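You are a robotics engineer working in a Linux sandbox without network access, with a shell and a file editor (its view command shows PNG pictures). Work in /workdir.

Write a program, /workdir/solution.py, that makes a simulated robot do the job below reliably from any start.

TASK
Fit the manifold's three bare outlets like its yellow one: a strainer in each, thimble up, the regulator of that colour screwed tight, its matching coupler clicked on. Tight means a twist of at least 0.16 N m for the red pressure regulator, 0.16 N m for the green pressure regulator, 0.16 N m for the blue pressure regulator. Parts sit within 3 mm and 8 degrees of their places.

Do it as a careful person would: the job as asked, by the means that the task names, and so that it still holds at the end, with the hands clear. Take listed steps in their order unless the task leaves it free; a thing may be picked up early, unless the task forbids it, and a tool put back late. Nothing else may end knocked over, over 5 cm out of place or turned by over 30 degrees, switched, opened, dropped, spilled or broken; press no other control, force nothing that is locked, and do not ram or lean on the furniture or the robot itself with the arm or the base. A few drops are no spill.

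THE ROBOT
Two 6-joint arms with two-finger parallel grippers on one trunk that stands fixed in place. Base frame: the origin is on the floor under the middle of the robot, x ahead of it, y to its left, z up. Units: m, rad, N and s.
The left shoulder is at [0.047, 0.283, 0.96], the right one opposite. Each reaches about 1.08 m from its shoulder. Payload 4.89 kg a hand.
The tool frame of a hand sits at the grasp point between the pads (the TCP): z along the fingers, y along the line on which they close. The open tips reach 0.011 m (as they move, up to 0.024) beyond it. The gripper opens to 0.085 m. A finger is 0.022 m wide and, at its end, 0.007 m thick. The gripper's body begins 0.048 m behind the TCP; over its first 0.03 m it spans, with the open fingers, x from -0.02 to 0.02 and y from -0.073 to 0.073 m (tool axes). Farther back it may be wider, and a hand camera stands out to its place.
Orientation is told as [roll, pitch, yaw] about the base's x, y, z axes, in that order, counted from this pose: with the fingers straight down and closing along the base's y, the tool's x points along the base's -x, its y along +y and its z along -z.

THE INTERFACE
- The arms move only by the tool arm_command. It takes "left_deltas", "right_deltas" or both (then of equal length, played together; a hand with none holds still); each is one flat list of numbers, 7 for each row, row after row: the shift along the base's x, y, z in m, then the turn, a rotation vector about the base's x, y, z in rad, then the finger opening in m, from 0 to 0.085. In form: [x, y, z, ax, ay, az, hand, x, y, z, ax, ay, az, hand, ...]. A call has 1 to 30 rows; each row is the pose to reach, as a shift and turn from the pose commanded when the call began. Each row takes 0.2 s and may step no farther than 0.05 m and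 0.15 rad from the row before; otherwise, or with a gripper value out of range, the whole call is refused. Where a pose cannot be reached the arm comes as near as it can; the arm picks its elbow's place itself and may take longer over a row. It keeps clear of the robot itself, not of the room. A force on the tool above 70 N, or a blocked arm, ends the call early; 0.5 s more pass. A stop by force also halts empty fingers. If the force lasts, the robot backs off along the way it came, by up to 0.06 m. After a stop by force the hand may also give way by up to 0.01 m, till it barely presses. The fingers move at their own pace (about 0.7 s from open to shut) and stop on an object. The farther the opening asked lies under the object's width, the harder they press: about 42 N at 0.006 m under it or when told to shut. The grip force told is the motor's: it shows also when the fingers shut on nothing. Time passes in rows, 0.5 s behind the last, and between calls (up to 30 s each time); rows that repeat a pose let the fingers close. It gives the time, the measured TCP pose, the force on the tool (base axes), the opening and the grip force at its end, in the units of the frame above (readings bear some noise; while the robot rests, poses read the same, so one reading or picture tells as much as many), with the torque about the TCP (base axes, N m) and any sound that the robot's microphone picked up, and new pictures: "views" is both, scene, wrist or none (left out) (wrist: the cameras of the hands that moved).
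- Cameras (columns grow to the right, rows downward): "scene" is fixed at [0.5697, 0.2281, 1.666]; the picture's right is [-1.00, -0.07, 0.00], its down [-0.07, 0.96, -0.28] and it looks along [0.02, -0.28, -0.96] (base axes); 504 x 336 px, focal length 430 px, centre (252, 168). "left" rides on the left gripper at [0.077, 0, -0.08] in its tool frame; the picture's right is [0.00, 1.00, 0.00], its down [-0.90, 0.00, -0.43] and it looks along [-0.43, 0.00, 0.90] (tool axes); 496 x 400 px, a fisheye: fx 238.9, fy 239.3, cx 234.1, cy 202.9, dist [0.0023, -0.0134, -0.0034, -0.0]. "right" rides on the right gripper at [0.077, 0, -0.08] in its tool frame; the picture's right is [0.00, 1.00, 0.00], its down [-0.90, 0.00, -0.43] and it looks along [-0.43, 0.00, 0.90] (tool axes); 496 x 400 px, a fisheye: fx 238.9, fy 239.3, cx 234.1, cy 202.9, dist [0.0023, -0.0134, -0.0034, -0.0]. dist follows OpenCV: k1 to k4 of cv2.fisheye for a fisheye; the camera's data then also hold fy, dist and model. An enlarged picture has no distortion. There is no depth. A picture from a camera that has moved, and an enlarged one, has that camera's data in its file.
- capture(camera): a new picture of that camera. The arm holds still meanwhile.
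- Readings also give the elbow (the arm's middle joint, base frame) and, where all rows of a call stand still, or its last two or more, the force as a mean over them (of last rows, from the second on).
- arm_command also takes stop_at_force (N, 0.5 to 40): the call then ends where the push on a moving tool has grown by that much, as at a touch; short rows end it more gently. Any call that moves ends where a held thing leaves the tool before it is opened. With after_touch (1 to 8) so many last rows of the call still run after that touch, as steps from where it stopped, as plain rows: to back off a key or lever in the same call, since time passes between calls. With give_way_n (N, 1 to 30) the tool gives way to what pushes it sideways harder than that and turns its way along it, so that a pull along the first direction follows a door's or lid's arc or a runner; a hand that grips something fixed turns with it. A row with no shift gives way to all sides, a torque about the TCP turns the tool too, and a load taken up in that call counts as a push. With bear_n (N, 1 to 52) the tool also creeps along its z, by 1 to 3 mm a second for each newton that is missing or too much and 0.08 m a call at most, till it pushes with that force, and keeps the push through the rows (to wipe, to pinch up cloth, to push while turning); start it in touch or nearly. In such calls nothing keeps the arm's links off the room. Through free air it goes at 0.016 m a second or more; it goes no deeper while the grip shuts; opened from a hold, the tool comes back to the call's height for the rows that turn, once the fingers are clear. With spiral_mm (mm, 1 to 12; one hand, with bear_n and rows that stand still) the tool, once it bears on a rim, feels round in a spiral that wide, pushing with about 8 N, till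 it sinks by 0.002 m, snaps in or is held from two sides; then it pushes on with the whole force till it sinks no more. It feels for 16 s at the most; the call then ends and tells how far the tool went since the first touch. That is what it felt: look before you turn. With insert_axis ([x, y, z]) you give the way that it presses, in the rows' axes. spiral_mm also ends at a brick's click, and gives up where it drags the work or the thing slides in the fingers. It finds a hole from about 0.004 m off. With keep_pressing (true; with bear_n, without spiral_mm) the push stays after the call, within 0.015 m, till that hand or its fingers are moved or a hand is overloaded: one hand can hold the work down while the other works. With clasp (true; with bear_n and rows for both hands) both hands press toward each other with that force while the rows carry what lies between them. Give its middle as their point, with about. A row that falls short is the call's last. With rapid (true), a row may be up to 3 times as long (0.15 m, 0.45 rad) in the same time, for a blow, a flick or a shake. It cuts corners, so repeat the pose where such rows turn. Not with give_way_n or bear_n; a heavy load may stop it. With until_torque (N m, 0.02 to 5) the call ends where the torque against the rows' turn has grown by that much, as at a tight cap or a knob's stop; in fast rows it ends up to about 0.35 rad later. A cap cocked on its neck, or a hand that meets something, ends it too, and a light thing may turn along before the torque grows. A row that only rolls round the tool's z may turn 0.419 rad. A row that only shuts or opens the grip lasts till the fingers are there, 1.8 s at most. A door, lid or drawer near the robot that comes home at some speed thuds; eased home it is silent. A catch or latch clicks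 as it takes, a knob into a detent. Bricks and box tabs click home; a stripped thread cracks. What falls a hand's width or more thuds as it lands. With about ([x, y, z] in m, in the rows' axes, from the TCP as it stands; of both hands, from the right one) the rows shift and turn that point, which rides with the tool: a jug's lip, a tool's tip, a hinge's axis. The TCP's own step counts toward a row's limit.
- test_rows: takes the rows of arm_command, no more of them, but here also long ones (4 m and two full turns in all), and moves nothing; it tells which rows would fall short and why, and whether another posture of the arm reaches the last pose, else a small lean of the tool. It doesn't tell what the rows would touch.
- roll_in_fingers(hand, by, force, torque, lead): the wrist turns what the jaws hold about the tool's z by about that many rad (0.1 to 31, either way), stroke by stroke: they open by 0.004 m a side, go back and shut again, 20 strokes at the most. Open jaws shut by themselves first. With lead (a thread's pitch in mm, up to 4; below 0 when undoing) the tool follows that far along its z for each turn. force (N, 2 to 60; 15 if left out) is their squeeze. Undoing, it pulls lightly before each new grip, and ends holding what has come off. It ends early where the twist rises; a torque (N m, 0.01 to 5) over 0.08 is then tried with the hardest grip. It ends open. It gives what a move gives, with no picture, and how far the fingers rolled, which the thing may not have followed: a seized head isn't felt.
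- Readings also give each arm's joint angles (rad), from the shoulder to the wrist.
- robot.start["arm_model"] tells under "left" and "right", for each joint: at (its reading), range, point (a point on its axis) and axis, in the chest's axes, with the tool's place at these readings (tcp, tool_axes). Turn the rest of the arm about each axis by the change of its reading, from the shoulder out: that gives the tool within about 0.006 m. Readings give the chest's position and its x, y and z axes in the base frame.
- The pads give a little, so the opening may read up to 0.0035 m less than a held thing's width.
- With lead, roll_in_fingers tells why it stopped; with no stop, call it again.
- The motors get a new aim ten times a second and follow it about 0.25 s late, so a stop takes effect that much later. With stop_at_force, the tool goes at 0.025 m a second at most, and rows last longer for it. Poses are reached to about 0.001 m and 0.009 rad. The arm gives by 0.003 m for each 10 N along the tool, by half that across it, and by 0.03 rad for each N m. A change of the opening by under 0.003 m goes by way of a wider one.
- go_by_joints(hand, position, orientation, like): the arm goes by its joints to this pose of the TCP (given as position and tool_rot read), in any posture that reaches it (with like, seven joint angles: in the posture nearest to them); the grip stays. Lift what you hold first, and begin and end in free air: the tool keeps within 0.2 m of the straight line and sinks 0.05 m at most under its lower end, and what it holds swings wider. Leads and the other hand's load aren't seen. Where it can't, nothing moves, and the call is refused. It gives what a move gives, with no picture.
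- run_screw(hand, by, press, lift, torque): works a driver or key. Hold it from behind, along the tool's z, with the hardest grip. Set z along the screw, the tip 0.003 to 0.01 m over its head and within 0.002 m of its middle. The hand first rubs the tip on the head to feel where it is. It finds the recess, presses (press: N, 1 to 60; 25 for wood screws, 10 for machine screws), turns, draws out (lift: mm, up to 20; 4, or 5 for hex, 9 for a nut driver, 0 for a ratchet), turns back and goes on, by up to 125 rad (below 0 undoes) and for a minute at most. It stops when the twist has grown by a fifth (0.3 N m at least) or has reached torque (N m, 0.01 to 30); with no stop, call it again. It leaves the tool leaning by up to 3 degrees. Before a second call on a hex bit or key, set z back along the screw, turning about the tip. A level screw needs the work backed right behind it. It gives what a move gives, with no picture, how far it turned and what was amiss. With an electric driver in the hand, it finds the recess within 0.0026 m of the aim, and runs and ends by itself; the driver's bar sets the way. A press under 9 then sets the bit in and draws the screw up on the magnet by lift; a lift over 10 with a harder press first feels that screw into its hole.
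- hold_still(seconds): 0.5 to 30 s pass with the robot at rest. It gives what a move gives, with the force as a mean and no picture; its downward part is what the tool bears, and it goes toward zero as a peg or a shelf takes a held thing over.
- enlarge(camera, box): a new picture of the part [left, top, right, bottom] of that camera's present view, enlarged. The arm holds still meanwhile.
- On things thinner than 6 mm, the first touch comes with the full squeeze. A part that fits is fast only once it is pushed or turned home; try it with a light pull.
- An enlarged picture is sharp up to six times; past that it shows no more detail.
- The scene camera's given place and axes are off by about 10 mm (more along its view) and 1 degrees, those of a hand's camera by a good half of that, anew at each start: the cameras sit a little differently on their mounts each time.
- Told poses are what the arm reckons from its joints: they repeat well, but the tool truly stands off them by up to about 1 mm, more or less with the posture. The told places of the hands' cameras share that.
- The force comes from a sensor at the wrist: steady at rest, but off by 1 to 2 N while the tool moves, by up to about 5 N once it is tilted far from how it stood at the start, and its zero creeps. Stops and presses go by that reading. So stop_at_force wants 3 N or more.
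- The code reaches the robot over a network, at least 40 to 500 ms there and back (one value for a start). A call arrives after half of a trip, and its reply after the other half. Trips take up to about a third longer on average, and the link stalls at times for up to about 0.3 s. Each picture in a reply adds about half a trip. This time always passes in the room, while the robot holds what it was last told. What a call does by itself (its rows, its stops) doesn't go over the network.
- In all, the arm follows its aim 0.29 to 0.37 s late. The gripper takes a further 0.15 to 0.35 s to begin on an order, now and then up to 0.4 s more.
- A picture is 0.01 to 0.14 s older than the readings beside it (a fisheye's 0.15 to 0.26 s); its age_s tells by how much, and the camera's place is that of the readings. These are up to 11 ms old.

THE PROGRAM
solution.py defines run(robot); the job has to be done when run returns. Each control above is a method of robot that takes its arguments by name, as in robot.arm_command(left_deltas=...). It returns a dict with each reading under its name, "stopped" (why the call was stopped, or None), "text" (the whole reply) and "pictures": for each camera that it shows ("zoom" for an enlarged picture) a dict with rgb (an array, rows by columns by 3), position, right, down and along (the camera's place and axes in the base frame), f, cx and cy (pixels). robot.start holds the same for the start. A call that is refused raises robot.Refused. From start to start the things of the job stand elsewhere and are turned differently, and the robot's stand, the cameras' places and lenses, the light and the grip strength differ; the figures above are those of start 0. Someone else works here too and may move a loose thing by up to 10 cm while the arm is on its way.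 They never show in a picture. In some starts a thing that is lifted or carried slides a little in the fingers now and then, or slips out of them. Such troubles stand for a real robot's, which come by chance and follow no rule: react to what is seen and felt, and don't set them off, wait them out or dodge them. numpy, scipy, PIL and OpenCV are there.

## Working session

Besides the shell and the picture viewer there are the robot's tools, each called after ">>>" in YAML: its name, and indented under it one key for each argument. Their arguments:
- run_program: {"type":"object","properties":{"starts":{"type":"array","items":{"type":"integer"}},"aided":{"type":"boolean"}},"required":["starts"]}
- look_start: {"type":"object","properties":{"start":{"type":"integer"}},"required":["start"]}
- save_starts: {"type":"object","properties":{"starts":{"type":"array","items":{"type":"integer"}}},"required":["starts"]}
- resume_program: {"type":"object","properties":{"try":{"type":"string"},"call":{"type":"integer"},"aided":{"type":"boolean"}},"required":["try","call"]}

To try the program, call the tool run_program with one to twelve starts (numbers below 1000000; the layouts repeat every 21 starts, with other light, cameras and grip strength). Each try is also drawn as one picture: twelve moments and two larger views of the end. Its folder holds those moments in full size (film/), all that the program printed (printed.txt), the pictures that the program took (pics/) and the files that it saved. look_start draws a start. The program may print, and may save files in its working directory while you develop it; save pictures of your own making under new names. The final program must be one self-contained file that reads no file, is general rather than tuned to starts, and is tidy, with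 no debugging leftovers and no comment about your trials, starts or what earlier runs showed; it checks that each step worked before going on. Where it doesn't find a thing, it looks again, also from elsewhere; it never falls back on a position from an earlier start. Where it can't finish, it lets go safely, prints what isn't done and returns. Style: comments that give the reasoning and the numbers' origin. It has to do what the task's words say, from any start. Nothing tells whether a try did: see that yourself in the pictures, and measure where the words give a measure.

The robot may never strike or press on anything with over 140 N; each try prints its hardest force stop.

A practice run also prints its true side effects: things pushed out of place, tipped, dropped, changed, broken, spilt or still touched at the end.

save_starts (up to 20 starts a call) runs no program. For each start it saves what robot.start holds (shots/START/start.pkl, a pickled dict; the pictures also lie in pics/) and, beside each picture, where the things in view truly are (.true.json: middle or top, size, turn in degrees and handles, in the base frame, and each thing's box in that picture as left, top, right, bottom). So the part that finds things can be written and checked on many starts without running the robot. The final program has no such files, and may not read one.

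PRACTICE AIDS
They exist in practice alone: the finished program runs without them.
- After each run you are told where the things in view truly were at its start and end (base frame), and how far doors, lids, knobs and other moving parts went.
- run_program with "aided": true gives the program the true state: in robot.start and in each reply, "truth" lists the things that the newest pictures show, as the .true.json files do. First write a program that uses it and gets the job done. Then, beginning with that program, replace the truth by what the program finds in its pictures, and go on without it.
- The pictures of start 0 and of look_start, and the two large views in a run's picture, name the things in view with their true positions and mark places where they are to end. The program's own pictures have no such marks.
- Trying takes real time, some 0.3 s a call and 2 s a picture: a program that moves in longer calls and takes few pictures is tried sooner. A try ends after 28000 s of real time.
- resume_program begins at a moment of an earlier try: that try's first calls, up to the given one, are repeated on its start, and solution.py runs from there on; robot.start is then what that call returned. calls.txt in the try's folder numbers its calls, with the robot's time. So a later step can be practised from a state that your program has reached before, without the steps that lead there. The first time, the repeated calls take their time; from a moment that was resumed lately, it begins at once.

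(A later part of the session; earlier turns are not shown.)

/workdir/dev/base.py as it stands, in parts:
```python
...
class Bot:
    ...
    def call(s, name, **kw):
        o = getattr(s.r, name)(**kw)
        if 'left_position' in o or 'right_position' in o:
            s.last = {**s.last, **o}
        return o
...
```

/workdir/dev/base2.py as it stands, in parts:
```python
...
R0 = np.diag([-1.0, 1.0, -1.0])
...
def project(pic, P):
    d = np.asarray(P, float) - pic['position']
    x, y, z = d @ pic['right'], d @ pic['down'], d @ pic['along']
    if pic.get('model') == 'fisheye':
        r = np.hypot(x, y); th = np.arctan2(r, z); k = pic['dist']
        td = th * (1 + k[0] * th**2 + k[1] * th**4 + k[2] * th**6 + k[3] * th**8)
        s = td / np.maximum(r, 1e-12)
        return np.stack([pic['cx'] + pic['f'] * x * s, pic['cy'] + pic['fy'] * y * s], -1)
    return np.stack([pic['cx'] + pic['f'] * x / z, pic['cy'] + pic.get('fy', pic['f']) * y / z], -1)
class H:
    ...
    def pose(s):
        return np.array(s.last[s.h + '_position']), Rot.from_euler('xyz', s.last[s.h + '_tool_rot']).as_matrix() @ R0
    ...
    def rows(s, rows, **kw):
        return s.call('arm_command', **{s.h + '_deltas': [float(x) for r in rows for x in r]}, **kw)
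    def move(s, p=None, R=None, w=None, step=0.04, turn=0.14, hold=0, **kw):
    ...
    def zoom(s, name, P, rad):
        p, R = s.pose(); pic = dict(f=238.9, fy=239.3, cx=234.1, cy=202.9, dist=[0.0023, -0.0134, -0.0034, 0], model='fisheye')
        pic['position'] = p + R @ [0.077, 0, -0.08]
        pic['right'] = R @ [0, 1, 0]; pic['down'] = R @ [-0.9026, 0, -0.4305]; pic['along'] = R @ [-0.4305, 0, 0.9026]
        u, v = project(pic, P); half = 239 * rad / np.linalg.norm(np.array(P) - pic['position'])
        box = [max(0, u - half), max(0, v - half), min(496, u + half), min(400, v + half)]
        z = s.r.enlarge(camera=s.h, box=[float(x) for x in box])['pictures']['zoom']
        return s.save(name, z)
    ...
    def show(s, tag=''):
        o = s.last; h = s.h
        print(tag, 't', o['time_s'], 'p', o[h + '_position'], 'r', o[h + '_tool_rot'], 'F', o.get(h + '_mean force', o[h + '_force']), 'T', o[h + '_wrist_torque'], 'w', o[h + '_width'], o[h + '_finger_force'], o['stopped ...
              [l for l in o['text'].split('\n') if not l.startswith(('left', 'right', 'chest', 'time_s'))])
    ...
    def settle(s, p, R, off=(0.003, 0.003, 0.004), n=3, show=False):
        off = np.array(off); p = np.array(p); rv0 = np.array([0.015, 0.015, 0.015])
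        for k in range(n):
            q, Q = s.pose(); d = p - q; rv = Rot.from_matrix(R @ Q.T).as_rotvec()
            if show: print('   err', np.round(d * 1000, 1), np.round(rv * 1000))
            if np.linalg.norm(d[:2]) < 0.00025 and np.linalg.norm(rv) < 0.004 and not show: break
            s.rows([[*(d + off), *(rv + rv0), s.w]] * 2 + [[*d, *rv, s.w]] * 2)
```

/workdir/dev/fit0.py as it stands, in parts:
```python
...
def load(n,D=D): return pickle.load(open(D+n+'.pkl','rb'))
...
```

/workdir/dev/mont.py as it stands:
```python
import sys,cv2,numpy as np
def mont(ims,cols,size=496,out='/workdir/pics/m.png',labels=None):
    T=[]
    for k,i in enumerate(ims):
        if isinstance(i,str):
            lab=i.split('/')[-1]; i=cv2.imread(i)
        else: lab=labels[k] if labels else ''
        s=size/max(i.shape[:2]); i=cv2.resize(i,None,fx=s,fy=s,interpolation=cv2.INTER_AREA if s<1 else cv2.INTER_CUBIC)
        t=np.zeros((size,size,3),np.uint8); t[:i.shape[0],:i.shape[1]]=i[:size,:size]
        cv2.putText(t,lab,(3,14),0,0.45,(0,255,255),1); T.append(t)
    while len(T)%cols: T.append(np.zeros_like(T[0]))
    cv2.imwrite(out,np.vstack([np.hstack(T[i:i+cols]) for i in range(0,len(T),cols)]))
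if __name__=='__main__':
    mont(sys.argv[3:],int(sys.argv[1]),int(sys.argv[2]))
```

View /workdir/pics/m.png

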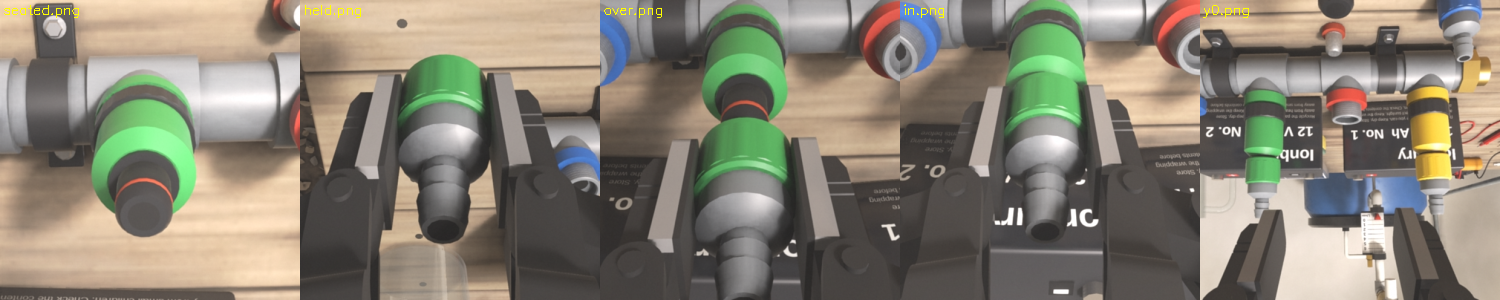

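```bash
cd /workdir; grep -n "" runs/011_start0/calls.txt | awk '$2>42 && $2<47 || $2>75 && $2<80 || $2>272 && $2<279'; cat dev/base2.py > solution.py; cat >> solution.py <<'EOF'
def run(robot):
    b = H(robot, 'right'); b.w = 0.0
    p0, R = b.pose(); w = b.last['right_width']
    if w < 0.02: top, deep = 0.8266, 0.8130
    elif w > 0.03: top, deep = 0.834, 0.8215
    else: top, deep = 0.874, 0.8590
    for off in [(0.7, 0), (1.2, 0), (1.8, 0), (2.6, 0), (-1.2, 0), (-1.8, 0), (0, 1.2), (0, 1.8), (0, -1.8), (0, -2.6)]:
        q = np.array([0.7750 + off[0] / 1000, -0.0452 + off[1] / 1000, top])
        b.move([*b.pose()[0][:2], top], R0, step=0.005)
        b.move(q, R0); b.settle(q, R0); e = np.round((b.pose()[0][:2] - [0.775, -0.0452]) * 1000, 1)
        d = deep - top; n = int(-d / 0.002)
        o = b.rows([[0, 0, d * i / n, 0, 0, 0, 0] for i in range(1, n + 1)] + [[0, 0, d, 0, 0, 0, 0]] * 2, stop_at_force=8)
        print(e, np.round((b.pose()[0] - [0.775, -0.0452, 0]) * 1000, 1), o['right_force'], bool(o['stopped']))
    o = b.rows([[0, 0, 0, 0, 0, 0, 0]] * 3, bear_n=8, spiral_mm=4); b.show('spiral')
EOF
```

```text
33:33 43.3 s arm_command
34:34 44.9 s arm_command
35:35 45.1 s enlarge
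36:36 46.5 s arm_command
60:60 76.5 s arm_command
61:61 78.5 s arm_command
62:62 78.7 s enlarge
167:167 272.2 s arm_command
168:168 273.8 s arm_command
169:169 275.5 s arm_command
170:170 277.0 s arm_command
171:171 277.2 s enlarge
172:172 278.4 s arm_command
```

>>> resume_program:
  try: "011_start0"
  call: 34

```text
start 0: the program ran to its end; ended at 139 s after 60 calls; force stops 0; side effects: dm strainer blue is still touched; picture: runs/012_start0/film.png
truly, at the start (base frame, m): thimble strainer middle [0.686, 0.245, 0.731], turned 5.0 degrees; thimble strainer middle [0.742, 0.016, 0.731], turned -27.0 degrees; thimble strainer middle [0.605, 0.152, 0.731], turned -29.0 degrees; red pressure regulator middle [0.617, -0.134, 0.752], turned -59.0 degrees; red hose coupler middle [0.691, 0.169, 0.744], turned 37.0 degrees; green pressure regulator middle [0.693, -0.045, 0.752], turned -22.0 degrees; green hose coupler middle [0.62, -0.207, 0.744], turned 42.0 degrees; blue pressure regulator middle [0.634, 0.02, 0.752], turned -19.0 degrees; blue hose coupler middle [0.706, 0.105, 0.744], turned -174.0 degrees
truly, at the end (base frame, m): thimble strainer middle [0.686, 0.245, 0.731], turned 5.0 degrees; thimble strainer middle [0.742, 0.016, 0.731], turned -27.0 degrees; thimble strainer middle [0.775, -0.047, 0.793], turned -29.0 degrees; red pressure regulator middle [0.617, -0.134, 0.752], turned -59.0 degrees; red hose coupler middle [0.691, 0.169, 0.744], turned 37.0 degrees; green pressure regulator middle [0.693, -0.045, 0.752], turned -22.0 degrees; green hose coupler middle [0.62, -0.207, 0.744], turned 42.0 degrees; blue pressure regulator middle [0.634, 0.02, 0.752], turned -19.0 degrees; blue hose coupler middle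 [0.706, 0.105, 0.744], turned -174.0 degrees; sealed battery No. 2 middle [0.91, -0.08, 0.77], turned -93.0 degrees; sealed battery No. 1 middle [0.93, 0.1, 0.77], turned -86.0 degrees; measuring jug middle [0.98, -0.23, 0.792], turned 70.0 degrees; sponge middle [1.06, -0.06, 0.736]; tape measure middle [1.05, 0.1, 0.753], turned -60.0 degrees
[0.4 0.2] [5.000e-01 4.000e-01 8.157e+02] [-2.2, -0.3, 5.7] False
[1.1 0. ] [8.000e-01 0.000e+00 8.196e+02] [-1.0, -0.2, 1.5] True
[ 1.1 -0.6] [ 1.200e+00 -3.000e-01  8.204e+02] [-0.8, 1.0, 1.3] True
[2.2 0.1] [2.600e+00 4.000e-01 8.215e+02] [-0.1, -0.2, 0.8] True
[-1.2  0.8] [-8.000e-01  2.000e-01  8.156e+02] [1.3, 0.0, 5.0] False
[-1.5 -0.1] [-1.100e+00 -3.000e-01  8.157e+02] [1.0, -0.1, 5.7] False
[0.4 0.7] [4.000e-01 6.000e-01 8.197e+02] [-0.9, -0.3, 1.3] True
[0.2 1.7] [  0.    1.4 820.5] [-0.3, -0.8, 1.2] True
[-0.1 -1.8] [  0.   -1.  819.9] [-0.3, 0.5, 0.4] True
[-0.2 -3.2] [-2.000e-01 -3.300e+00  8.216e+02] [0.1, 0.4, 1.7] True
spiral t 138.7 p [0.775, -0.0461, 0.8155] r [0.003, -0.004, -0.002] F [-1.16, 0.42, 7.53] T [-0.09, 0.05, 0.01] w 0.0132 42.3 stopped in row 3 (right hand): it sank and bears again, or is held from two sides; the commanded pose is now the measured one ['the right tool went since the first touch: [0.0003, 0.0023, -0.006]', 'stopped in row 3 (right hand): it sank and bears again, or is held from two sides; the commanded pose is now the measured one']
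```

>>> resume_program:
  try: "011_start0"
  call: 61

```text
start 0: the program ran to its end; ended at 164 s after 57 calls; force stops 0; side effects: dm regulator green is still touched; picture: runs/013_start0/film.png
truly, at the start (base frame, m): thimble strainer middle [0.686, 0.245, 0.731], turned 5.0 degrees; thimble strainer middle [0.742, 0.016, 0.731], turned -27.0 degrees; thimble strainer middle [0.605, 0.152, 0.731], turned -29.0 degrees; red pressure regulator middle [0.617, -0.134, 0.752], turned -59.0 degrees; red hose coupler middle [0.691, 0.169, 0.744], turned 37.0 degrees; green pressure regulator middle [0.693, -0.045, 0.752], turned -22.0 degrees; green hose coupler middle [0.62, -0.207, 0.744], turned 42.0 degrees; blue pressure regulator middle [0.634, 0.02, 0.752], turned -19.0 degrees; blue hose coupler middle [0.706, 0.105, 0.744], turned -174.0 degrees
truly, at the end (base frame, m): thimble strainer middle [0.686, 0.245, 0.731], turned 5.0 degrees; thimble strainer middle [0.742, 0.016, 0.731], turned -27.0 degrees; red pressure regulator middle [0.617, -0.134, 0.752], turned -59.0 degrees; red hose coupler middle [0.691, 0.169, 0.744], turned 37.0 degrees; green pressure regulator middle [0.775, -0.046, 0.814], turned -18.0 degrees; green hose coupler middle [0.62, -0.207, 0.744], turned 42.0 degrees; blue pressure regulator middle [0.634, 0.02, 0.752], turned -19.0 degrees; blue hose coupler middle [0.706, 0.105, 0.744], turned -174.0 degrees; sealed battery No. 2 middle [0.91, -0.08, 0.77], turned -93.0 degrees; sealed battery No. 1 middle [0.93, 0.1, 0.77], turned -86.0 degrees; measuring jug middle [0.98, -0.23, 0.792], turned 70.0 degrees; sponge middle [1.06, -0.06, 0.736]; tape measure middle [1.05, 0.1, 0.753],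 turned -60.0 degrees
[0.9 0.3] [1.000e-01 1.000e-01 8.253e+02] [-3.9, -1.4, -0.4] True
[ 1.3 -0.2] [-2.000e-01  0.000e+00  8.245e+02] [-4.4, -0.5, 2.3] True
[ 1.8 -0.2] [ 1.8e+00 -3.0e-01  8.3e+02] [0.1, -0.4, 0.8] True
[ 1.5 -0.6] [ 2.600e+00 -7.000e-01  8.304e+02] [-0.1, 0.7, 2.3] True
[-1.3  0.1] [-5.000e-01 -2.000e-01  8.245e+02] [2.1, -0.2, 6.6] False
[-1.7 -0.5] [-7.000e-01 -2.000e-01  8.247e+02] [3.3, 1.6, 1.1] True
[0. 1.] [-5.00e-01  0.00e+00  8.25e+02] [0.4, -0.4, 1.0] True
[-0.3  0.9] [-5.000e-01  0.000e+00  8.249e+02] [-0.5, -0.1, 1.6] True
[-0.1 -1.6] [-5.000e-01 -1.000e-01  8.251e+02] [0.1, 0.5, 1.1] True
[-0.3 -2.6] [-1.000e-01 -2.800e+00  8.313e+02] [-0.1, 0.3, 1.7] True
spiral t 164.0 p [0.7743, -0.0454, 0.8252] r [0.002, -0.003, -0.005] F [-0.41, 0.06, 6.76] T [-0.07, -0.05, 0.0] w 0.0317 41.6 stopped in row 3 (right hand): it sank and bears again, or is held from two sides; the commanded pose is now the measured one ['the right tool went since the first touch: [-0.0003, 0.0027, -0.0061]', 'stopped in row 3 (right hand): it sank and bears again, or is held from two sides; the commanded pose is now the measured one']
```

>>> resume_program:
  try: "011_start0"
  call: 170

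```text
start 0: the program ran to its end; ended at 372 s after 61 calls; force stops 0; side effects: dm coupler green is still touched; picture: runs/014_start0/film.png
truly, at the start (base frame, m): thimble strainer middle [0.686, 0.245, 0.731], turned 5.0 degrees; thimble strainer middle [0.742, 0.016, 0.731], turned -27.0 degrees; thimble strainer middle [0.605, 0.152, 0.731], turned -29.0 degrees; red pressure regulator middle [0.617, -0.134, 0.752], turned -59.0 degrees; red hose coupler middle [0.691, 0.169, 0.744], turned 37.0 degrees; green pressure regulator middle [0.693, -0.045, 0.752], turned -22.0 degrees; green hose coupler middle [0.62, -0.207, 0.744], turned 42.0 degrees; blue pressure regulator middle [0.634, 0.02, 0.752], turned -19.0 degrees; blue hose coupler middle [0.706, 0.105, 0.744], turned -174.0 degrees
truly, at the end (base frame, m): thimble strainer middle [0.686, 0.245, 0.731], turned 5.0 degrees; thimble strainer middle [0.742, 0.016, 0.731], turned -27.0 degrees; red pressure regulator middle [0.617, -0.134, 0.752], turned -59.0 degrees; red hose coupler middle [0.691, 0.169, 0.744], turned 37.0 degrees; green pressure regulator middle [0.775, -0.046, 0.809], turned -22.0 degrees; green hose coupler middle [0.775, -0.046, 0.851], turned 42.0 degrees; blue pressure regulator middle [0.634, 0.02, 0.752], turned -19.0 degrees; blue hose coupler middle [0.706, 0.105, 0.744], turned -174.0 degrees; sealed battery No. 2 middle [0.91, -0.08, 0.77], turned -93.0 degrees; sealed battery No. 1 middle [0.93, 0.1, 0.77], turned -86.0 degrees; measuring jug middle [0.98, -0.23, 0.792], turned 70.0 degrees; sponge middle [1.06, -0.06, 0.736]; tape measure middle [1.05, 0.1, 0.753], turned -60.0 degrees
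[ 0.6 -0.1] [-5.000e-01  0.000e+00  8.611e+02] [-4.8, -1.6, 5.8] False
[ 0.7 -0.1] [-2.000e-01  1.000e-01  8.654e+02] [-1.8, -0.7, 0.1] True
[ 1.8 -0.5] [ 1.600e+00 -3.000e-01  8.682e+02] [-2.1, 1.0, 1.1] True
[ 2.5 -0.1] [ 2.800e+00 -1.000e-01  8.696e+02] [-0.7, -0.6, 1.4] True
[-1.3  0.5] [-9.000e-01  1.000e-01  8.615e+02] [-0.4, -0.8, 5.0] False
[-2.2  0.5] [-1.200e+00 -1.000e-01  8.612e+02] [2.8, -0.4, 6.7] False
[0.3 0.8] [-6.000e-01  1.000e-01  8.612e+02] [-0.7, -0.2, 1.4] True
[-0.2  1.5] [-9.00e-01  3.00e-01  8.62e+02] [-0.7, -0.9, -0.4] True
[-0.6 -2.2] [-1.000e+00 -6.000e-01  8.613e+02] [-0.8, 4.3, 5.2] False
[-0.6 -1.9] [-8.000e-01 -3.000e-01  8.616e+02] [-0.8, 4.3, 5.0] False
spiral t 371.8 p [0.7741, -0.045, 0.8554] r [-0.01, -0.005, 0.0] F [-1.17, 2.15, 5.65] T [-0.02, 0.01, 0.01] w 0.0271 41.6 stopped in row 3 (right hand): it sank and bears again, or is held from two sides; the commanded pose is now the measured one ['the right tool went since the first touch: [-0.0001, 0.0004, -0.0061]', 'stopped in row 3 (right hand): it sank and bears again, or is held from two sides; the commanded pose is now the measured one']
```

>>> save_starts:
  starts: [21,22,23,24,25,26,27,28,29,30,31,32,33,34,35,36,37,38,39,40]

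```text
shots/21: start.pkl, pics/000_scene.true.json, pics/000_right.true.json, pics/000_left.true.json
shots/22: start.pkl, pics/000_scene.true.json, pics/000_right.true.json, pics/000_left.true.json
shots/23: start.pkl, pics/000_scene.true.json, pics/000_right.true.json, pics/000_left.true.json
shots/24: start.pkl, pics/000_scene.true.json, pics/000_right.true.json, pics/000_left.true.json
shots/25: start.pkl, pics/000_scene.true.json, pics/000_right.true.json, pics/000_left.true.json
shots/26: start.pkl, pics/000_scene.true.json, pics/000_right.true.json, pics/000_left.true.json
shots/27: start.pkl, pics/000_scene.true.json, pics/000_right.true.json, pics/000_left.true.json
shots/28: start.pkl, pics/000_scene.true.json, pics/000_right.true.json, pics/000_left.true.json
shots/29: start.pkl, pics/000_scene.true.json, pics/000_right.true.json, pics/000_left.true.json
shots/30: start.pkl, pics/000_scene.true.json, pics/000_right.true.json, pics/000_left.true.json
shots/31: start.pkl, pics/000_scene.true.json, pics/000_right.true.json, pics/000_left.true.json
shots/32: start.pkl, pics/000_scene.true.json, pics/000_right.true.json, pics/000_left.true.json
shots/33: start.pkl, pics/000_scene.true.json, pics/000_right.true.json, pics/000_left.true.json
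shots/34: start.pkl, pics/000_scene.true.json, pics/000_right.true.json, pics/000_left.true.json
shots/35: start.pkl, pics/000_scene.true.json, pics/000_right.true.json, pics/000_left.true.json
shots/36: start.pkl, pics/000_scene.true.json, pics/000_right.true.json, pics/000_left.true.json
shots/37: start.pkl, pics/000_scene.true.json, pics/000_right.true.json, pics/000_left.true.json
shots/38: start.pkl, pics/000_scene.true.json, pics/000_right.true.json, pics/000_left.true.json
shots/39: start.pkl, pics/000_scene.true.json, pics/000_right.true.json, pics/000_left.true.json
shots/40: start.pkl, pics/000_scene.true.json, pics/000_right.true.json, pics/000_left.true.json
```

>>> save_starts:
  starts: [41,42,43,44,45,46,47,48,49,50,51,52,53,54,55,56,57,58,59,60]

```text
shots/41: start.pkl, pics/000_scene.true.json, pics/000_right.true.json, pics/000_left.true.json
shots/42: start.pkl, pics/000_scene.true.json, pics/000_right.true.json, pics/000_left.true.json
shots/43: start.pkl, pics/000_scene.true.json, pics/000_right.true.json, pics/000_left.true.json
shots/44: start.pkl, pics/000_scene.true.json, pics/000_right.true.json, pics/000_left.true.json
shots/45: start.pkl, pics/000_scene.true.json, pics/000_right.true.json, pics/000_left.true.json
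shots/46: start.pkl, pics/000_scene.true.json, pics/000_right.true.json, pics/000_left.true.json
shots/47: start.pkl, pics/000_scene.true.json, pics/000_right.true.json, pics/000_left.true.json
shots/48: start.pkl, pics/000_scene.true.json, pics/000_right.true.json, pics/000_left.true.json
shots/49: start.pkl, pics/000_scene.true.json, pics/000_right.true.json, pics/000_left.true.json
shots/50: start.pkl, pics/000_scene.true.json, pics/000_right.true.json, pics/000_left.true.json
shots/51: start.pkl, pics/000_scene.true.json, pics/000_right.true.json, pics/000_left.true.json
shots/52: start.pkl, pics/000_scene.true.json, pics/000_right.true.json, pics/000_left.true.json
shots/53: start.pkl, pics/000_scene.true.json, pics/000_right.true.json, pics/000_left.true.json
shots/54: start.pkl, pics/000_scene.true.json, pics/000_right.true.json, pics/000_left.true.json
shots/55: start.pkl, pics/000_scene.true.json, pics/000_right.true.json, pics/000_left.true.json
shots/56: start.pkl, pics/000_scene.true.json, pics/000_right.true.json, pics/000_left.true.json
shots/57: start.pkl, pics/000_scene.true.json, pics/000_right.true.json, pics/000_left.true.json
shots/58: start.pkl, pics/000_scene.true.json, pics/000_right.true.json, pics/000_left.true.json
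shots/59: start.pkl, pics/000_scene.true.json, pics/000_right.true.json, pics/000_left.true.json
shots/60: start.pkl, pics/000_scene.true.json, pics/000_right.true.json, pics/000_left.true.json
```

```bash
cd /workdir/dev; cat > t4.py <<'EOF'
from base2 import *
import json
from mont import mont
np.set_printoptions(suppress=True,linewidth=170,precision=2)
rows=[];ims=[]
for s in range(61):
    d=pickle.load(open(f'../shots/{s}/start.pkl','rb'))
    for c in ('scene','left','right'):
        im=d['pictures'][c]['rgb'].astype(float)+1
        T=json.load(open(f'../shots/{s}/pics/000_{c}.true.json'))['things']
        wood=[];val={}
        for t in T:
            if 'box' not in t or 'regulator' not in t['name']: continue
            l,tp,r,b=t['box']; P=im[max(tp,0):b,max(l,0):r].reshape(-1,3)
            if len(P)<50: continue
            wood.append(im[max(tp-6,0):b+6,max(l-6,0):r+6].reshape(-1,3))
            R,G,B=P.T; k=t['name'].split()[0]
            v={'red':(R-G)/(R+G),'green':(G-np.maximum(R,B))/(G+np.maximum(R,B)),'blue':(B-R)/(B+R)}[k]
            val[k]=np.percentile(v,88)
        if wood:
            W=np.median(np.vstack(wood),0); R,G,B=W
            rows.append([s,'slr'.index(c[0]),G,(R-G)/(R+G),(G-B)/(G+B)]+[val.get(k,np.nan) for k in ('red','green','blue')])
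rows=np.array(rows)
for c in range(3): print(np.nanpercentile(rows[rows[:,1]==c][:,2:],[0,5,50,95,100],axis=0))
idx=[*np.argsort(rows[:,3])[[0,1,-1,-2]],*np.argsort(rows[:,4])[[0,1,-1,-2]],*np.argsort(rows[:,2])[[0,1,-1,-2]]]
mont([f'../shots/{int(rows[i,0])}/pics/000_{("scene","left","right")[int(rows[i,1])]}.png' for i in idx],4,380)
print(rows[idx])
for s in (0,21,42,12,33,54):
    d=pickle.load(open(f'../shots/{s}/start.pkl','rb')); print(s,d['left_position'],d['pictures']['scene']['position'],d['pictures']['scene']['rgb'].shape,d['pictures']['left']['rgb'].shape,d['pictures']['left']['f'],[t['centre'] for t in json.load(open(f'../shots/{s}/pics/000_scene.true.json'))['things']][:2])
EOF
python3 t4.py
```

```text
[[ 74.     0.01   0.     0.25   0.1    0.13]
 [ 79.     0.02   0.03   0.28   0.11   0.15]
 [104.     0.06   0.07   0.33   0.17   0.27]
 [146.     0.1    0.1    0.4    0.22   0.35]
 [170.     0.12   0.14   0.42   0.23   0.38]]
[[ 77.    -0.01   0.03   0.05   0.13   0.12]
 [ 86.     0.02   0.03   0.2    0.13   0.17]
 [125.     0.06   0.07   0.35   0.21   0.31]
 [162.     0.1    0.11   0.39   0.24   0.37]
 [195.     0.15   0.15   0.41   0.25   0.4 ]]
[[ 59.     0.01   0.02   0.13   0.05   0.05]
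 [ 76.     0.04   0.04   0.25   0.08   0.12]
 [107.     0.07   0.07   0.34   0.15   0.22]
 [150.     0.11   0.1    0.38   0.2    0.29]
 [170.     0.12   0.14   0.4    0.22   0.32]]
[[ 47.     1.    95.    -0.01   0.04   0.09   0.23   0.31]
 [ 17.     0.    83.     0.01   0.02   0.32   0.13   0.27]
 [ 48.     1.   116.     0.15   0.07   0.41   0.13   0.28]
 [ 56.     0.   139.     0.12   0.14   0.41   0.11   0.23]
 [  7.     0.   107.     0.01   0.     0.31   0.15   0.32]
 [ 53.     0.   104.     0.05   0.02   0.3    0.15   0.32]
 [ 56.     1.   131.     0.08   0.15   0.41   0.23   0.12]
 [ 56.     0.   139.     0.12   0.14   0.41   0.11   0.23]
 [  1.     2.    59.     0.05   0.09   0.3    0.2     nan]
 [ 19.     2.    74.     0.05   0.06   0.36   0.06   0.25]
 [ 25.     1.   195.     0.03   0.05   0.31   0.21   0.36]
 [ 13.     1.   189.     0.04   0.05   0.33   0.21   0.35]]
0 [0.5048, 0.2444, 1.1316] [0.57 0.23 1.67] (336, 504, 3) (400, 496, 3) 238.9 [[0.686, 0.245, 0.731], [0.742, 0.016, 0.731]]
21 [0.6731, 0.3726, 1.0687] [0.67 0.25 1.72] (336, 504, 3) (400, 496, 3) 238.9 [[0.686, 0.245, 0.731], [0.742, 0.016, 0.731]]
42 [0.5897, 0.3593, 1.0318] [0.62 0.11 1.73] (336, 504, 3) (400, 496, 3) 238.9 [[0.686, 0.245, 0.731], [0.742, 0.016, 0.731]]
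12 [0.4355, 0.4749, 1.0503] [0.7  0.63 1.75] (336, 504, 3) (400, 496, 3) 238.9 [[0.628, 0.321, 0.731], [0.472, 0.464, 0.731]]
33 [0.4372, 0.5711, 1.093] [0.14 0.14 2.02] (336, 504, 3) (400, 496, 3) 238.9 [[0.628, 0.321, 0.731], [0.472, 0.464, 0.731]]
54 [0.4901, 0.5487, 1.0422] [0.44 0.14 1.74] (336, 504, 3) (400, 496, 3) 238.9 [[0.628, 0.321, 0.731], [0.472, 0.464, 0.731]]
```

View /workdir/pics/m.png

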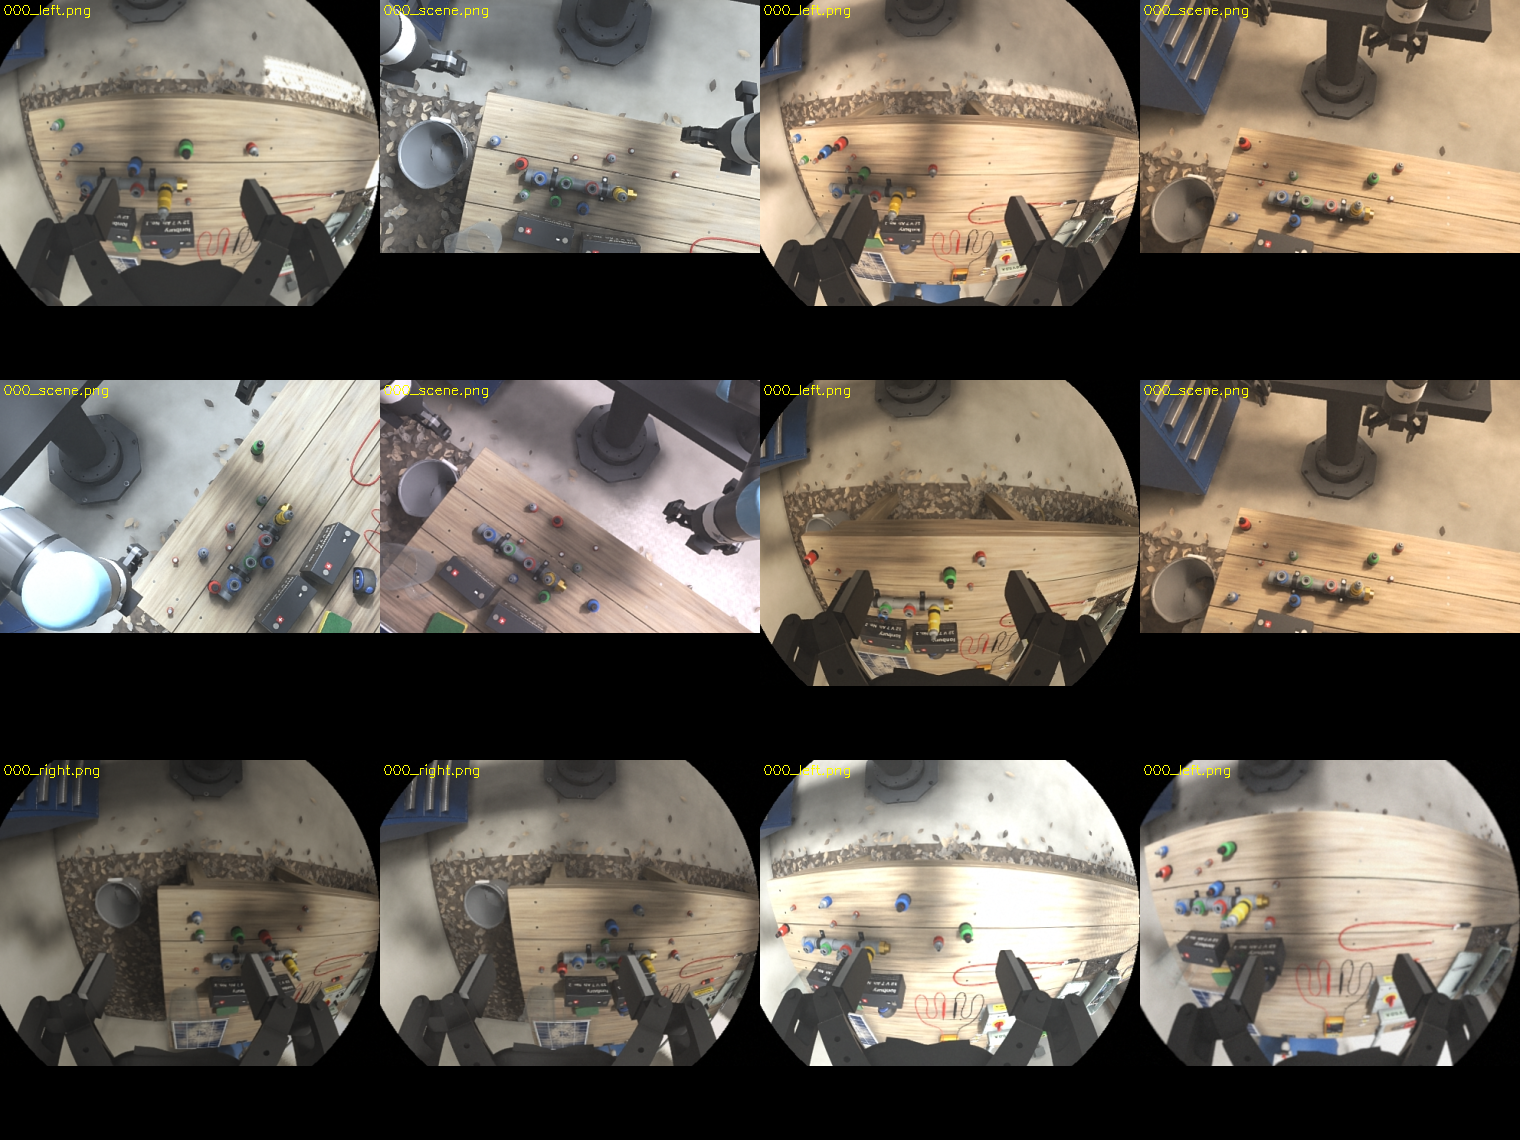

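```bash
cd /workdir/dev; cat > p1_see.py <<'EOF'
"""Fit the manifold's three bare outlets like its yellow one.

The program finds the manifold, calibrates each hand camera on its outlets and
then sets the three strainers, screws down the three regulators and clicks on
the three couplers.  Every part is a body of revolution, so one matcher finds
it on the bench, in the fingers and in its seat.  Units: m, rad, N; the tables
of sizes are in mm.
"""
import itertools
from dataclasses import dataclass, replace

import cv2
import numpy as np
from scipy.optimize import least_squares
from scipy.spatial.transform import Rotation

MM = 0.001
UP = np.array([0.0, 0.0, 1.0])
COLOURS = ("red", "green", "blue")


# ------------------------------------------------------------------- shapes

class Shape:
    """A body of revolution, given by the corners (radius, height, marks) of its section.

    Marks: "e", the corner shows as an edge; "w", the wall up to the next corner
    shows as an outline; "c", that wall has the part's colour.
    """

    def __init__(self, name, corners):
        self.name = name
        self.section = np.array([corner[:2] for corner in corners]) * MM
        self.marks = [corner[2] for corner in corners]
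        self.radius, self.height = self.section.max(axis=0)
        self.walls = [i for i in range(len(corners) - 1)
                      if corners[i + 1][1] > corners[i][1]]
        painted = [self.section[i:i + 2, 1] for i in self.walls if "c" in self.marks[i]]
        self.paint_height = (np.min(painted) + np.max(painted)) / 2

    def contains(self, radius, height):
        inside = np.zeros(radius.shape, bool)
        for (r0, h0), (r1, h1) in zip(self.section, self.section[1:]):
            if h0 != h1:
                crossing = r0 + (height - h0) * (r1 - r0) / (h1 - h0)
                inside ^= ((h0 > height) != (h1 > height)) & (radius < crossing)
        return inside

    def contour(self, eye):
        """Points and tangents of the edges that an eye sees, all in the shape's frame."""
        def ring(radius, height, angles):
            return np.stack(np.broadcast_arrays(
                radius * np.cos(angles), radius * np.sin(angles), height), axis=-1)

        points, tangents = [], []
        for i, (radius, height) in enumerate(self.section):
            if "e" in self.marks[i]:
                angles = np.arange(0, 2 * np.pi, 1.2 * MM / radius)
                points.append(ring(radius, height, angles))
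                tangents.append(ring(1.0, 0.0, angles + np.pi / 2))
            if "w" in self.marks[i]:
                widening, rise = self.section[i + 1] - self.section[i]
                cosine = (radius + widening / rise * (eye[2] - height)) / np.hypot(*eye[:2])
                steps = np.arange(0.6 * MM, rise, 1.2 * MM) / rise
                for side in (-1, 1) if abs(cosine) < 1 else ():
                    angle = np.arctan2(eye[1], eye[0]) + side * np.arccos(cosine)
                    points.append(ring(radius + widening * steps, height + rise * steps, angle))
                    tangents.append(np.tile(ring(widening / rise, 1.0, angle), (len(steps), 1)))
        points, tangents = np.vstack(points), np.vstack(tangents)
        sight = unit(eye - points)[:, None] * np.geomspace(0.4 * MM, 80 * MM, 30)[:, None]
        sight += points[:, None]
        hidden = self.contains(np.hypot(sight[..., 0], sight[..., 1]) + 0.02 * MM, sight[..., 2])
        seen = ~hidden.any(axis=1)
        return points[seen], tangents[seen]


# The sections were measured by triangulation in enlarged pictures, to about 0.1 mm.
STRAINER = Shape("strainer", [
    (0, 0, ""), (9.5, 0, "ewc"), (9.5, 6, "e"), (6.8, 6, "c"), (6.8, 7, "ew"), (6.8, 19, "w"),
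    (4.6, 22, "e"), (0, 22, "")])
REGULATOR = Shape("regulator", [
    (0, 0, ""), (17.5, 0, "ew"), (17.5, 12.3, "e"), (16, 12.3, "ewc"), (16, 38, "ewc"),
    (11, 42.7, "e"), (10.5, 42.7, ""), (10.5, 45.2, ""), (7.95, 45.2, "w"), (7.95, 57, "e"),
    (7.95, 59, "ew"), (7.95, 61, ""), (6, 64.5, ""), (0, 64.5, "")])
COUPLER = Shape("coupler", [
    (0, 0, ""), (14, 0, "ewc"), (14, 20, "ec"), (13, 21, ""), (12, 21, "ew"), (12, 28.6, "ew"),
    (5.7, 33.6, "w"), (5.7, 43, "w"), (4.8, 48.7, "e"), (3.5, 48.7, "e"), (0, 48.7, "")])
# An outlet's height counts from its rim: coloured collar, threaded spigot, counterbore.
OUTLET = Shape("outlet", [
    (0, -21.2, ""), (18, -21.2, "ewc"), (18, -12.3, "e"), (13, -12.3, "ew"), (13, 0, "e"),
    (10, 0, "e"), (10, -5.2, ""), (5.85, -5.2, "e"), (0, -5.2, "")])

OUTLET_SPACING = 72 * MM
RIM_OVER_BENCH = 67 * MM
USUAL_BENCH = 0.72      # a workbench's height: it only aims the first look, then it is measured


@dataclass(eq=False)
class Body:
    """A shape somewhere: foot is the middle of its base, axis points to its top."""
    shape: Shape
    colour: str
    foot: np.ndarray
    axis: np.ndarray
    score: float = 0.0

    def at(self, height):
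        return self.foot + height * self.axis

    def frame(self):
        # Any direction that no resting part points along will do to fix the turn about the axis.
        across = unit(np.cross(self.axis, [0.6, 0.48, 0.64]))
        return np.column_stack([across, np.cross(self.axis, across), self.axis])

    def upright(self):
        return self.axis[2] > 0.9


def unit(vectors):
    return vectors / np.linalg.norm(vectors, axis=-1, keepdims=True)


def level(heading):
    return np.array([np.cos(heading), np.sin(heading), 0.0])


def turn(vector):
    return Rotation.from_rotvec(vector).as_matrix()


def apart(a, b):
    """The distance of two points as seen from above."""
    return float(np.hypot(a[0] - b[0], a[1] - b[1]))


def resting(body, bench, middle, heading, rise):
    """The body on the bench, its coloured middle over a point and its axis `rise` above level."""
    axis = np.cos(rise) * level(heading) + np.sin(rise) * UP
    foot = np.array([middle[0], middle[1], 0.0]) - body.shape.paint_height * axis
    foot[2] = bench + np.max(body.shape.section @ [np.cos(rise), -np.sin(rise)])
    return replace(body, foot=foot, axis=axis)


# ----------------------------------------------------------------- pictures

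WOOD = np.array([1.16, 1.0, 0.84])      # the bench's red, green and blue in neutral light
ROOM = np.array([1.09, 1.0, 0.90])      # the same for bench and floor together


def gains_for(pixels, wanted):
    """Channel gains that take a camera's colour cast out, from pixels of a known colour."""
    pixels = pixels.reshape(-1, 3).astype(float)
    pixels = pixels[(pixels.min(axis=1) > 45) & (pixels.max(axis=1) < 235)]
    if len(pixels) < 100:
        return np.ones(3)
    return wanted / np.median(pixels / pixels[:, 1:2], axis=0)


class View:
    """A picture and its camera; mount is the camera's offset and turn from its told place."""

    def __init__(self, picture, mount=np.zeros(6), gains=None):
        self.picture = picture
        self.place(mount)
        self.focal = np.array([picture["f"], picture.get("fy", picture["f"])])
        self.centre = np.array([picture["cx"], picture["cy"]])
        self.fisheye = picture.get("model") == "fisheye"
        self.size = np.array(picture["rgb"].shape[1::-1])
        self.balance(gains_for(picture["rgb"], ROOM) if gains is None else gains)

    def place(self, mount):
        told = np.column_stack([self.picture[key] for key in ("right", "down", "along")])
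        self.eye = self.picture["position"] + told @ mount[:3]
        self.axes = told @ turn(mount[3:])

    def balance(self, gains):
        """Sets the picture's colours right and tells, from 0 to 1, where each paint is."""
        self.rgb = cv2.GaussianBlur((self.picture["rgb"] * gains).astype(np.float32), (0, 0), 0.8)
        r, g, b = cv2.split(self.rgb + 6)       # the 6 keeps the grain of black from counting

        def excess(high, low, start, full):
            return np.clip(((high - low) / (high + low) - start) / (full - start), 0, 1)

        # Each ramp starts past what wood and grey reach and ends at the paint in shadow.
        yellow = excess(g, b, 0.19, 0.32)
        self.paint = {"red": excess(r, g, 0.13, 0.24),
                      "green": excess(g, np.maximum(r, b), 0.015, 0.09),
                      "blue": excess(b, r, 0.07, 0.19),
                      "yellow": yellow * (1 - excess(r, g, 0.16, 0.24)) * (r > g)}

    def bend(self, angle):
        return angle * np.polyval([*self.picture["dist"][::-1], 1.0], angle ** 2)

    def project(self, points):
        local = (points - self.eye) @ self.axes
        if self.fisheye:
            off = np.maximum(np.hypot(local[..., 0], local[..., 1]), 1e-9)
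            stretch = self.bend(np.minimum(np.arctan2(off, local[..., 2]), 1.6)) / off
        else:
            stretch = 1 / np.maximum(local[..., 2], 1e-3)
        return self.centre + self.focal * local[..., :2] * stretch[..., None]

    def point_at(self, pixel, height):
        """Where a pixel's ray meets a level plane; None if it runs too flat to tell."""
        plane = (np.asarray(pixel) - self.centre) / self.focal
        if self.fisheye:
            angles = np.linspace(0, 1.5, 150)
            bent = max(np.hypot(*plane), 1e-9)
            plane = plane / bent * np.tan(np.interp(bent, self.bend(angles), angles))
        ray = unit(self.axes @ [*plane, 1.0])
        return self.eye + ray * (height - self.eye[2]) / ray[2] if ray[2] < -0.3 else None

    def scale(self, point):
        """Pixels to the metre at a point."""
        side = unit(np.cross(point - self.eye, self.axes[:, 1]))
        return np.linalg.norm(self.project(point + side * MM) - self.project(point)) / MM

    def shows(self, pixels):
        return ((pixels > 2) & (pixels < self.size - 2)).all(axis=-1)

    def silhouette(self, body, corner, size):
        """A window of the picture with 1 where the body shows and 2 where its colour does."""
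        shape, frame = body.shape, body.frame()
        angles = np.linspace(0, 2 * np.pi, 32, endpoint=False)
        circle = np.column_stack([np.cos(angles), np.sin(angles)]) @ frame[:, :2].T
        rings = self.project(body.foot + shape.section[:, 0, None, None] * circle
                             + shape.section[:, 1, None, None] * body.axis)
        rings = np.round((np.clip(rings, -4000, 4000) - corner - 0.5) * 16).astype(np.int32)
        eye_height = (self.eye - body.foot) @ body.axis
        canvas = np.zeros(size[::-1], np.uint8)
        for i in sorted(shape.walls, key=lambda i: -abs(shape.section[i:i + 2, 1].mean() - eye_height)):
            hull = cv2.convexHull(rings[i:i + 2].reshape(-1, 2))
            cv2.fillConvexPoly(canvas, hull, 2 if "c" in shape.marks[i] else 1, shift=4)
        return canvas


def sample(image, pixels):
    """An image's values at a two-dimensional array of pixels; 0 outside of it."""
    pixels = (pixels - 0.5).astype(np.float32)
    return cv2.remap(image, pixels[..., 0], pixels[..., 1], cv2.INTER_LINEAR)


def widen(mask, pixels):
    side = 2 * int(round(pixels)) + 1
    return cv2.dilate(mask.astype(np.uint8), cv2.getStructuringElement(cv2.MORPH_ELLIPSE, (side, side)))


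def match_colour(view, body, span, paint=None):
    """Slides a body level by up to `span` to where its colour fits best; scores 0 to 1."""
    paint = view.paint[body.colour] if paint is None else paint
    middle = body.at(body.shape.paint_height)
    pixel, scale = view.project(middle), view.scale(middle)
    if not view.shows(pixel):
        return replace(body, score=0.0)
    half, slack = int(scale * (body.shape.radius + 18 * MM)), int(scale * span) + 1
    corner = np.round(pixel).astype(int) - half
    drawn = view.silhouette(body, corner, (2 * half, 2 * half))
    wanted = (drawn == 2).astype(np.float32)
    judged = np.maximum(widen(wanted, 3 * MM * scale), drawn > 0).astype(np.float32)
    shift = np.float32([[1, 0, slack - corner[0]], [0, 1, slack - corner[1]]])
    window = cv2.warpAffine(paint, shift, (2 * (half + slack),) * 2, flags=cv2.INTER_NEAREST)
    common = cv2.matchTemplate(window, wanted, cv2.TM_CCORR)
    energy = cv2.matchTemplate(window ** 2, judged, cv2.TM_CCORR)
    area = wanted.sum() + 1
    likeness = common / np.sqrt(area * (np.maximum(energy, 0) + 0.03 * area))
    _, score, _, best = cv2.minMaxLoc(likeness)
    moved = view.point_at(pixel + best - slack, middle[2])
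    if moved is None:
        return replace(body, score=0.0)
    return replace(body, foot=body.foot + moved - middle, score=score)


class Trace:
    """The picture's edges that lie within `span` of a body's contour."""

    def __init__(self, view, body, span, usable=None):
        frame = body.frame()
        points, tangents = body.shape.contour((view.eye - body.foot) @ frame)
        placed = body.foot + points @ frame.T
        pixels = view.project(placed)
        along = view.project(placed + 0.1 * MM * tangents @ frame.T) - pixels + 1e-9
        keep = view.shows(pixels) & (True if usable is None else usable(placed))
        self.view, self.scale = view, view.scale(body.at(body.shape.paint_height))
        self.tried = max(int(keep.sum()), len(keep) // 2)
        keep[0] |= not keep.any()
        points, pixels, normals = points[keep], pixels[keep], unit(along[keep, ::-1] * [-1, 1])

        reach = np.ceil(max(2.0, span * self.scale))
        steps = np.arange(-reach - 1, reach + 1.1, 0.5)
        colours = sample(view.rgb, pixels[:, None] + normals[:, None] * steps[:, None])
        slope = np.linalg.norm(colours[:, 2:] - colours[:, :-2], axis=2)
        before, here, after = slope[:, :-2], slope[:, 1:-1], slope[:, 2:]
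        steps = steps[2:-2]
        # An edge has to stand out from the grain, which is about 2 grey levels a pixel.
        peaks = (here >= before) & (here > after) & (here > 3.0)
        best = np.argmax(peaks * here * np.exp(-0.5 * (steps / reach) ** 2), axis=1)
        rows = np.arange(len(best))
        bulge = np.minimum(before - 2 * here + after, -1e-6)
        offsets = steps[best] + 0.25 * ((before - after) / bulge)[rows, best]
        found = peaks[rows, best]
        self.points, self.normals = points[found], normals[found]
        self.edges = (pixels + normals * offsets[:, None])[found]

    def misses(self, body):
        """How far the body's contour lies from the edges, in mm."""
        pixels = self.view.project(body.foot + self.points @ body.frame().T)
        return ((pixels - self.edges) * self.normals).sum(axis=1) / self.scale / MM

    def support(self, body):
        """The share of the contour that has an edge right on it."""
        near = max(0.3, 0.8 / self.scale / MM)
        return np.count_nonzero(np.abs(self.misses(body)) < near) / self.tried


def match_edges(view, build, spreads, usable=None):
    """Fits build(x), a body with x = 0 as first guess, to the edges; spreads is x's prior doubt."""
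    x, spreads = np.zeros(len(spreads)), np.asarray(spreads)
    for span in (1.6, 1.0, 0.6):
        trace = Trace(view, build(x), span * MM, usable)
        x = least_squares(lambda x: np.r_[trace.misses(build(x)), 0.3 * x / spreads], x,
                          loss="cauchy", f_scale=span / 4, x_scale=spreads, max_nfev=8).x
    return replace(build(x), score=trace.support(build(x)))


def match_place(view, body, doubt_up=0.01 * MM):
    """Edge fit of a body's place alone; its height stays unless that is in doubt too."""
    return match_edges(view, lambda x: replace(body, foot=body.foot + x), [5 * MM, 5 * MM, doubt_up])


def find_manifold(view, bench):
    """The best row of a yellow stack and three coloured collars: score, its outlets, its heading."""
    step, corner = 4 * MM, np.array([0.1, -1.0])
    grid = corner + step * np.mgrid[:275, :500].transpose(1, 2, 0)

    def from_above(image, height, blur):
        pixels = view.project(np.dstack([grid, np.full(grid.shape[:2], bench + height)]))
        return cv2.GaussianBlur(sample(image, pixels), (0, 0), blur / step)

    collar = RIM_OVER_BENCH + OUTLET.paint_height
    # A collar fills a quarter or more of the spot round its axis; more than that adds nothing.
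    collars = {colour: np.minimum(from_above(view.paint[colour], collar, 11 * MM) * 4, 1)
               for colour in COLOURS}
    stack = np.prod([from_above(view.paint["yellow"], collar + rise, 9 * MM)
                     for rise in (0, 0.03, 0.06)], axis=0) ** (1 / 3)
    red, _, blue = cv2.split(view.rgb + 6)
    grey = np.clip(1.5 - np.abs(np.log(red / blue)) / 0.18, 0, 1)
    pipe = from_above(grey, collar / 2, 6 * MM)

    cells = np.argwhere(stack > 0.15)[:, None]
    if not 0 < len(cells) < 20000:
        return 0.0, [], 0.0
    headings = np.radians(np.arange(0, 360, 1.5))
    way = np.column_stack([np.cos(headings), np.sin(headings)]) * OUTLET_SPACING / step

    def along(image, places):
        return sample(image, (cells + places * way)[..., ::-1] + 0.5)

    common = np.sqrt(along(stack, 0)) * (0.2 + sum(along(pipe, n) for n in (0.5, 1.5, 2.5)) / 3)
    best = (0.0, [], 0.0)
    for order in itertools.permutations(COLOURS):
        score = common * np.prod([along(collars[colour], n + 1) for n, colour in enumerate(order)], axis=0)
        cell, heading = np.unravel_index(score.argmax(), score.shape)
        if score.max() > best[0]:
            places = corner + step * (cells[cell] + np.arange(4)[:, None] * way[heading])
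            outlets = [Body(OUTLET, colour, np.array([*place, bench + RIM_OVER_BENCH]), UP)
                       for colour, place in zip(("yellow", *order), places)]
            best = (float(score.max()), outlets, headings[heading])
    return best
EOF
cat > t5.py <<'EOF'
from p1_see import *
import pickle,time
np.set_printoptions(suppress=True,linewidth=170,precision=3)
res={}
t=time.time()
for s in range(61):
    d=pickle.load(open(f'../shots/{s}/start.pkl','rb'))
    res[s]=[find_manifold(View(d['pictures'][c]),0.72) for c in ('scene','left','right')]
print(time.time()-t)
for l in range(21):
    best=[max(res[s],key=lambda r:r[0]) for s in range(l,61,21)]
    ref=np.median([b[1][2].foot[:2] for b in best],axis=0)
    out=[]
    for s in range(l,61,21):
        out.append(' '.join('%.2f%s'%(r[0],'' if r[1] and apart(r[1][2].foot,ref)<0.04 and [o.colour for o in r[1]][1:]==list(COLOURS) else '!') for r in res[s]))
    print(l,ref,np.round(np.degrees([b[2] for b in best])),' | '.join(out))
EOF
python3 t5.py
```

```text
17.747698545455933
0 [ 0.772 -0.032] [270. 270. 270.] 0.87 0.00 0.51 | 0.76 0.86 0.86 | 0.80 0.88 0.70
1 [0.824 0.056] [272. 270. 268.] 0.98 0.00! 0.00! | 0.61 0.19 0.00! | 0.33 0.95 0.00!
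2 [ 0.928 -0.04 ] [130. 272. 273.] 0.00! 0.01! 0.00! | 0.88 0.02! 0.00! | 0.94 0.03! 0.00!
3 [ 0.716 -0.1  ] [270. 270. 270.] 0.50 0.93 0.88 | 0.03 0.96 0.74 | 0.54 0.94 0.73
4 [ 0.72  -0.088] [270. 267. 267.] 0.78 0.94 0.81 | 0.70 0.00! 0.76 | 0.53 0.44 0.58
5 [ 0.836 -0.008] [270. 270. 270.] 0.01 0.00! 0.00! | 0.67 0.00! 0.00! | 0.04 0.00! 0.00!
6 [ 0.816 -0.148] [268. 268. 267.] 0.18 0.06 0.00 | 0.65 0.00! 0.56 | 0.52 0.94 0.40
7 [ 0.816 -0.048] [272. 270. 267.] 0.48 0.96 0.81 | 0.60 0.00! 0.01 | 0.04 0.50 0.34
8 [0.816 0.004] [270. 270. 270.] 0.80 0.00! 0.00! | 0.06 0.00 0.77 | 0.20 0.00! 0.57
9 [0.828 0.008] [270. 273. 267.] 0.21 0.00! 0.83 | 0.00 0.00! 0.00! | 0.34 0.84 0.00!
10 [ 0.772 -0.14 ] [272. 268. 270.] 0.87 0.84 0.62 | 0.63 0.74 0.48 | 0.00! 0.88 0.00!
11 [0.772 0.004] [270. 268. 270.] 0.01! 0.92 0.79 | 0.00 0.80 0.64 | 0.00 0.00! 0.64
12 [0.644 0.514] [316. 318. 315.] 0.00! 0.99 0.96 | 0.39 0.81 0.87 | 0.76 0.94 0.92
13 [ 0.664 -0.056] [273. 273. 270.] 0.95 0.79 0.80 | 0.93 0.81 0.82 | 0.92 0.67 0.78
14 [ 0.856 -0.008] [270. 252. 270.] 0.94 0.00 0.79 | 0.00! 0.00! 0.00! | 0.31 0.09! 0.00!
15 [ 0.884 -0.096] [273. 242. 272.] 0.96 0.00! 0.00! | 0.00! 0.00! 0.00! | 0.39 0.00! 0.00!
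16 [0.768 0.04 ] [267. 270. 270.] 0.77 0.00! 0.55 | 0.35 0.00! 0.84 | 0.14 0.00! 0.76
17 [ 0.776 -0.048] [270. 270. 272.] 0.31 0.95 0.75 | 0.55 0.90 0.12 | 0.77 0.95 0.79
18 [ 0.572 -0.044] [272. 267. 267.] 0.98 0.70 0.75 | 0.39 0.37 0.29 | 0.54 0.11 0.65
19 [0.814 0.01 ] [272. 270.] 0.06 0.00! 0.32 | 0.54 0.54 0.00!
20 [0.574 0.058] [270. 273.] 0.42 0.61 0.56 | 0.19 0.77 0.45
```

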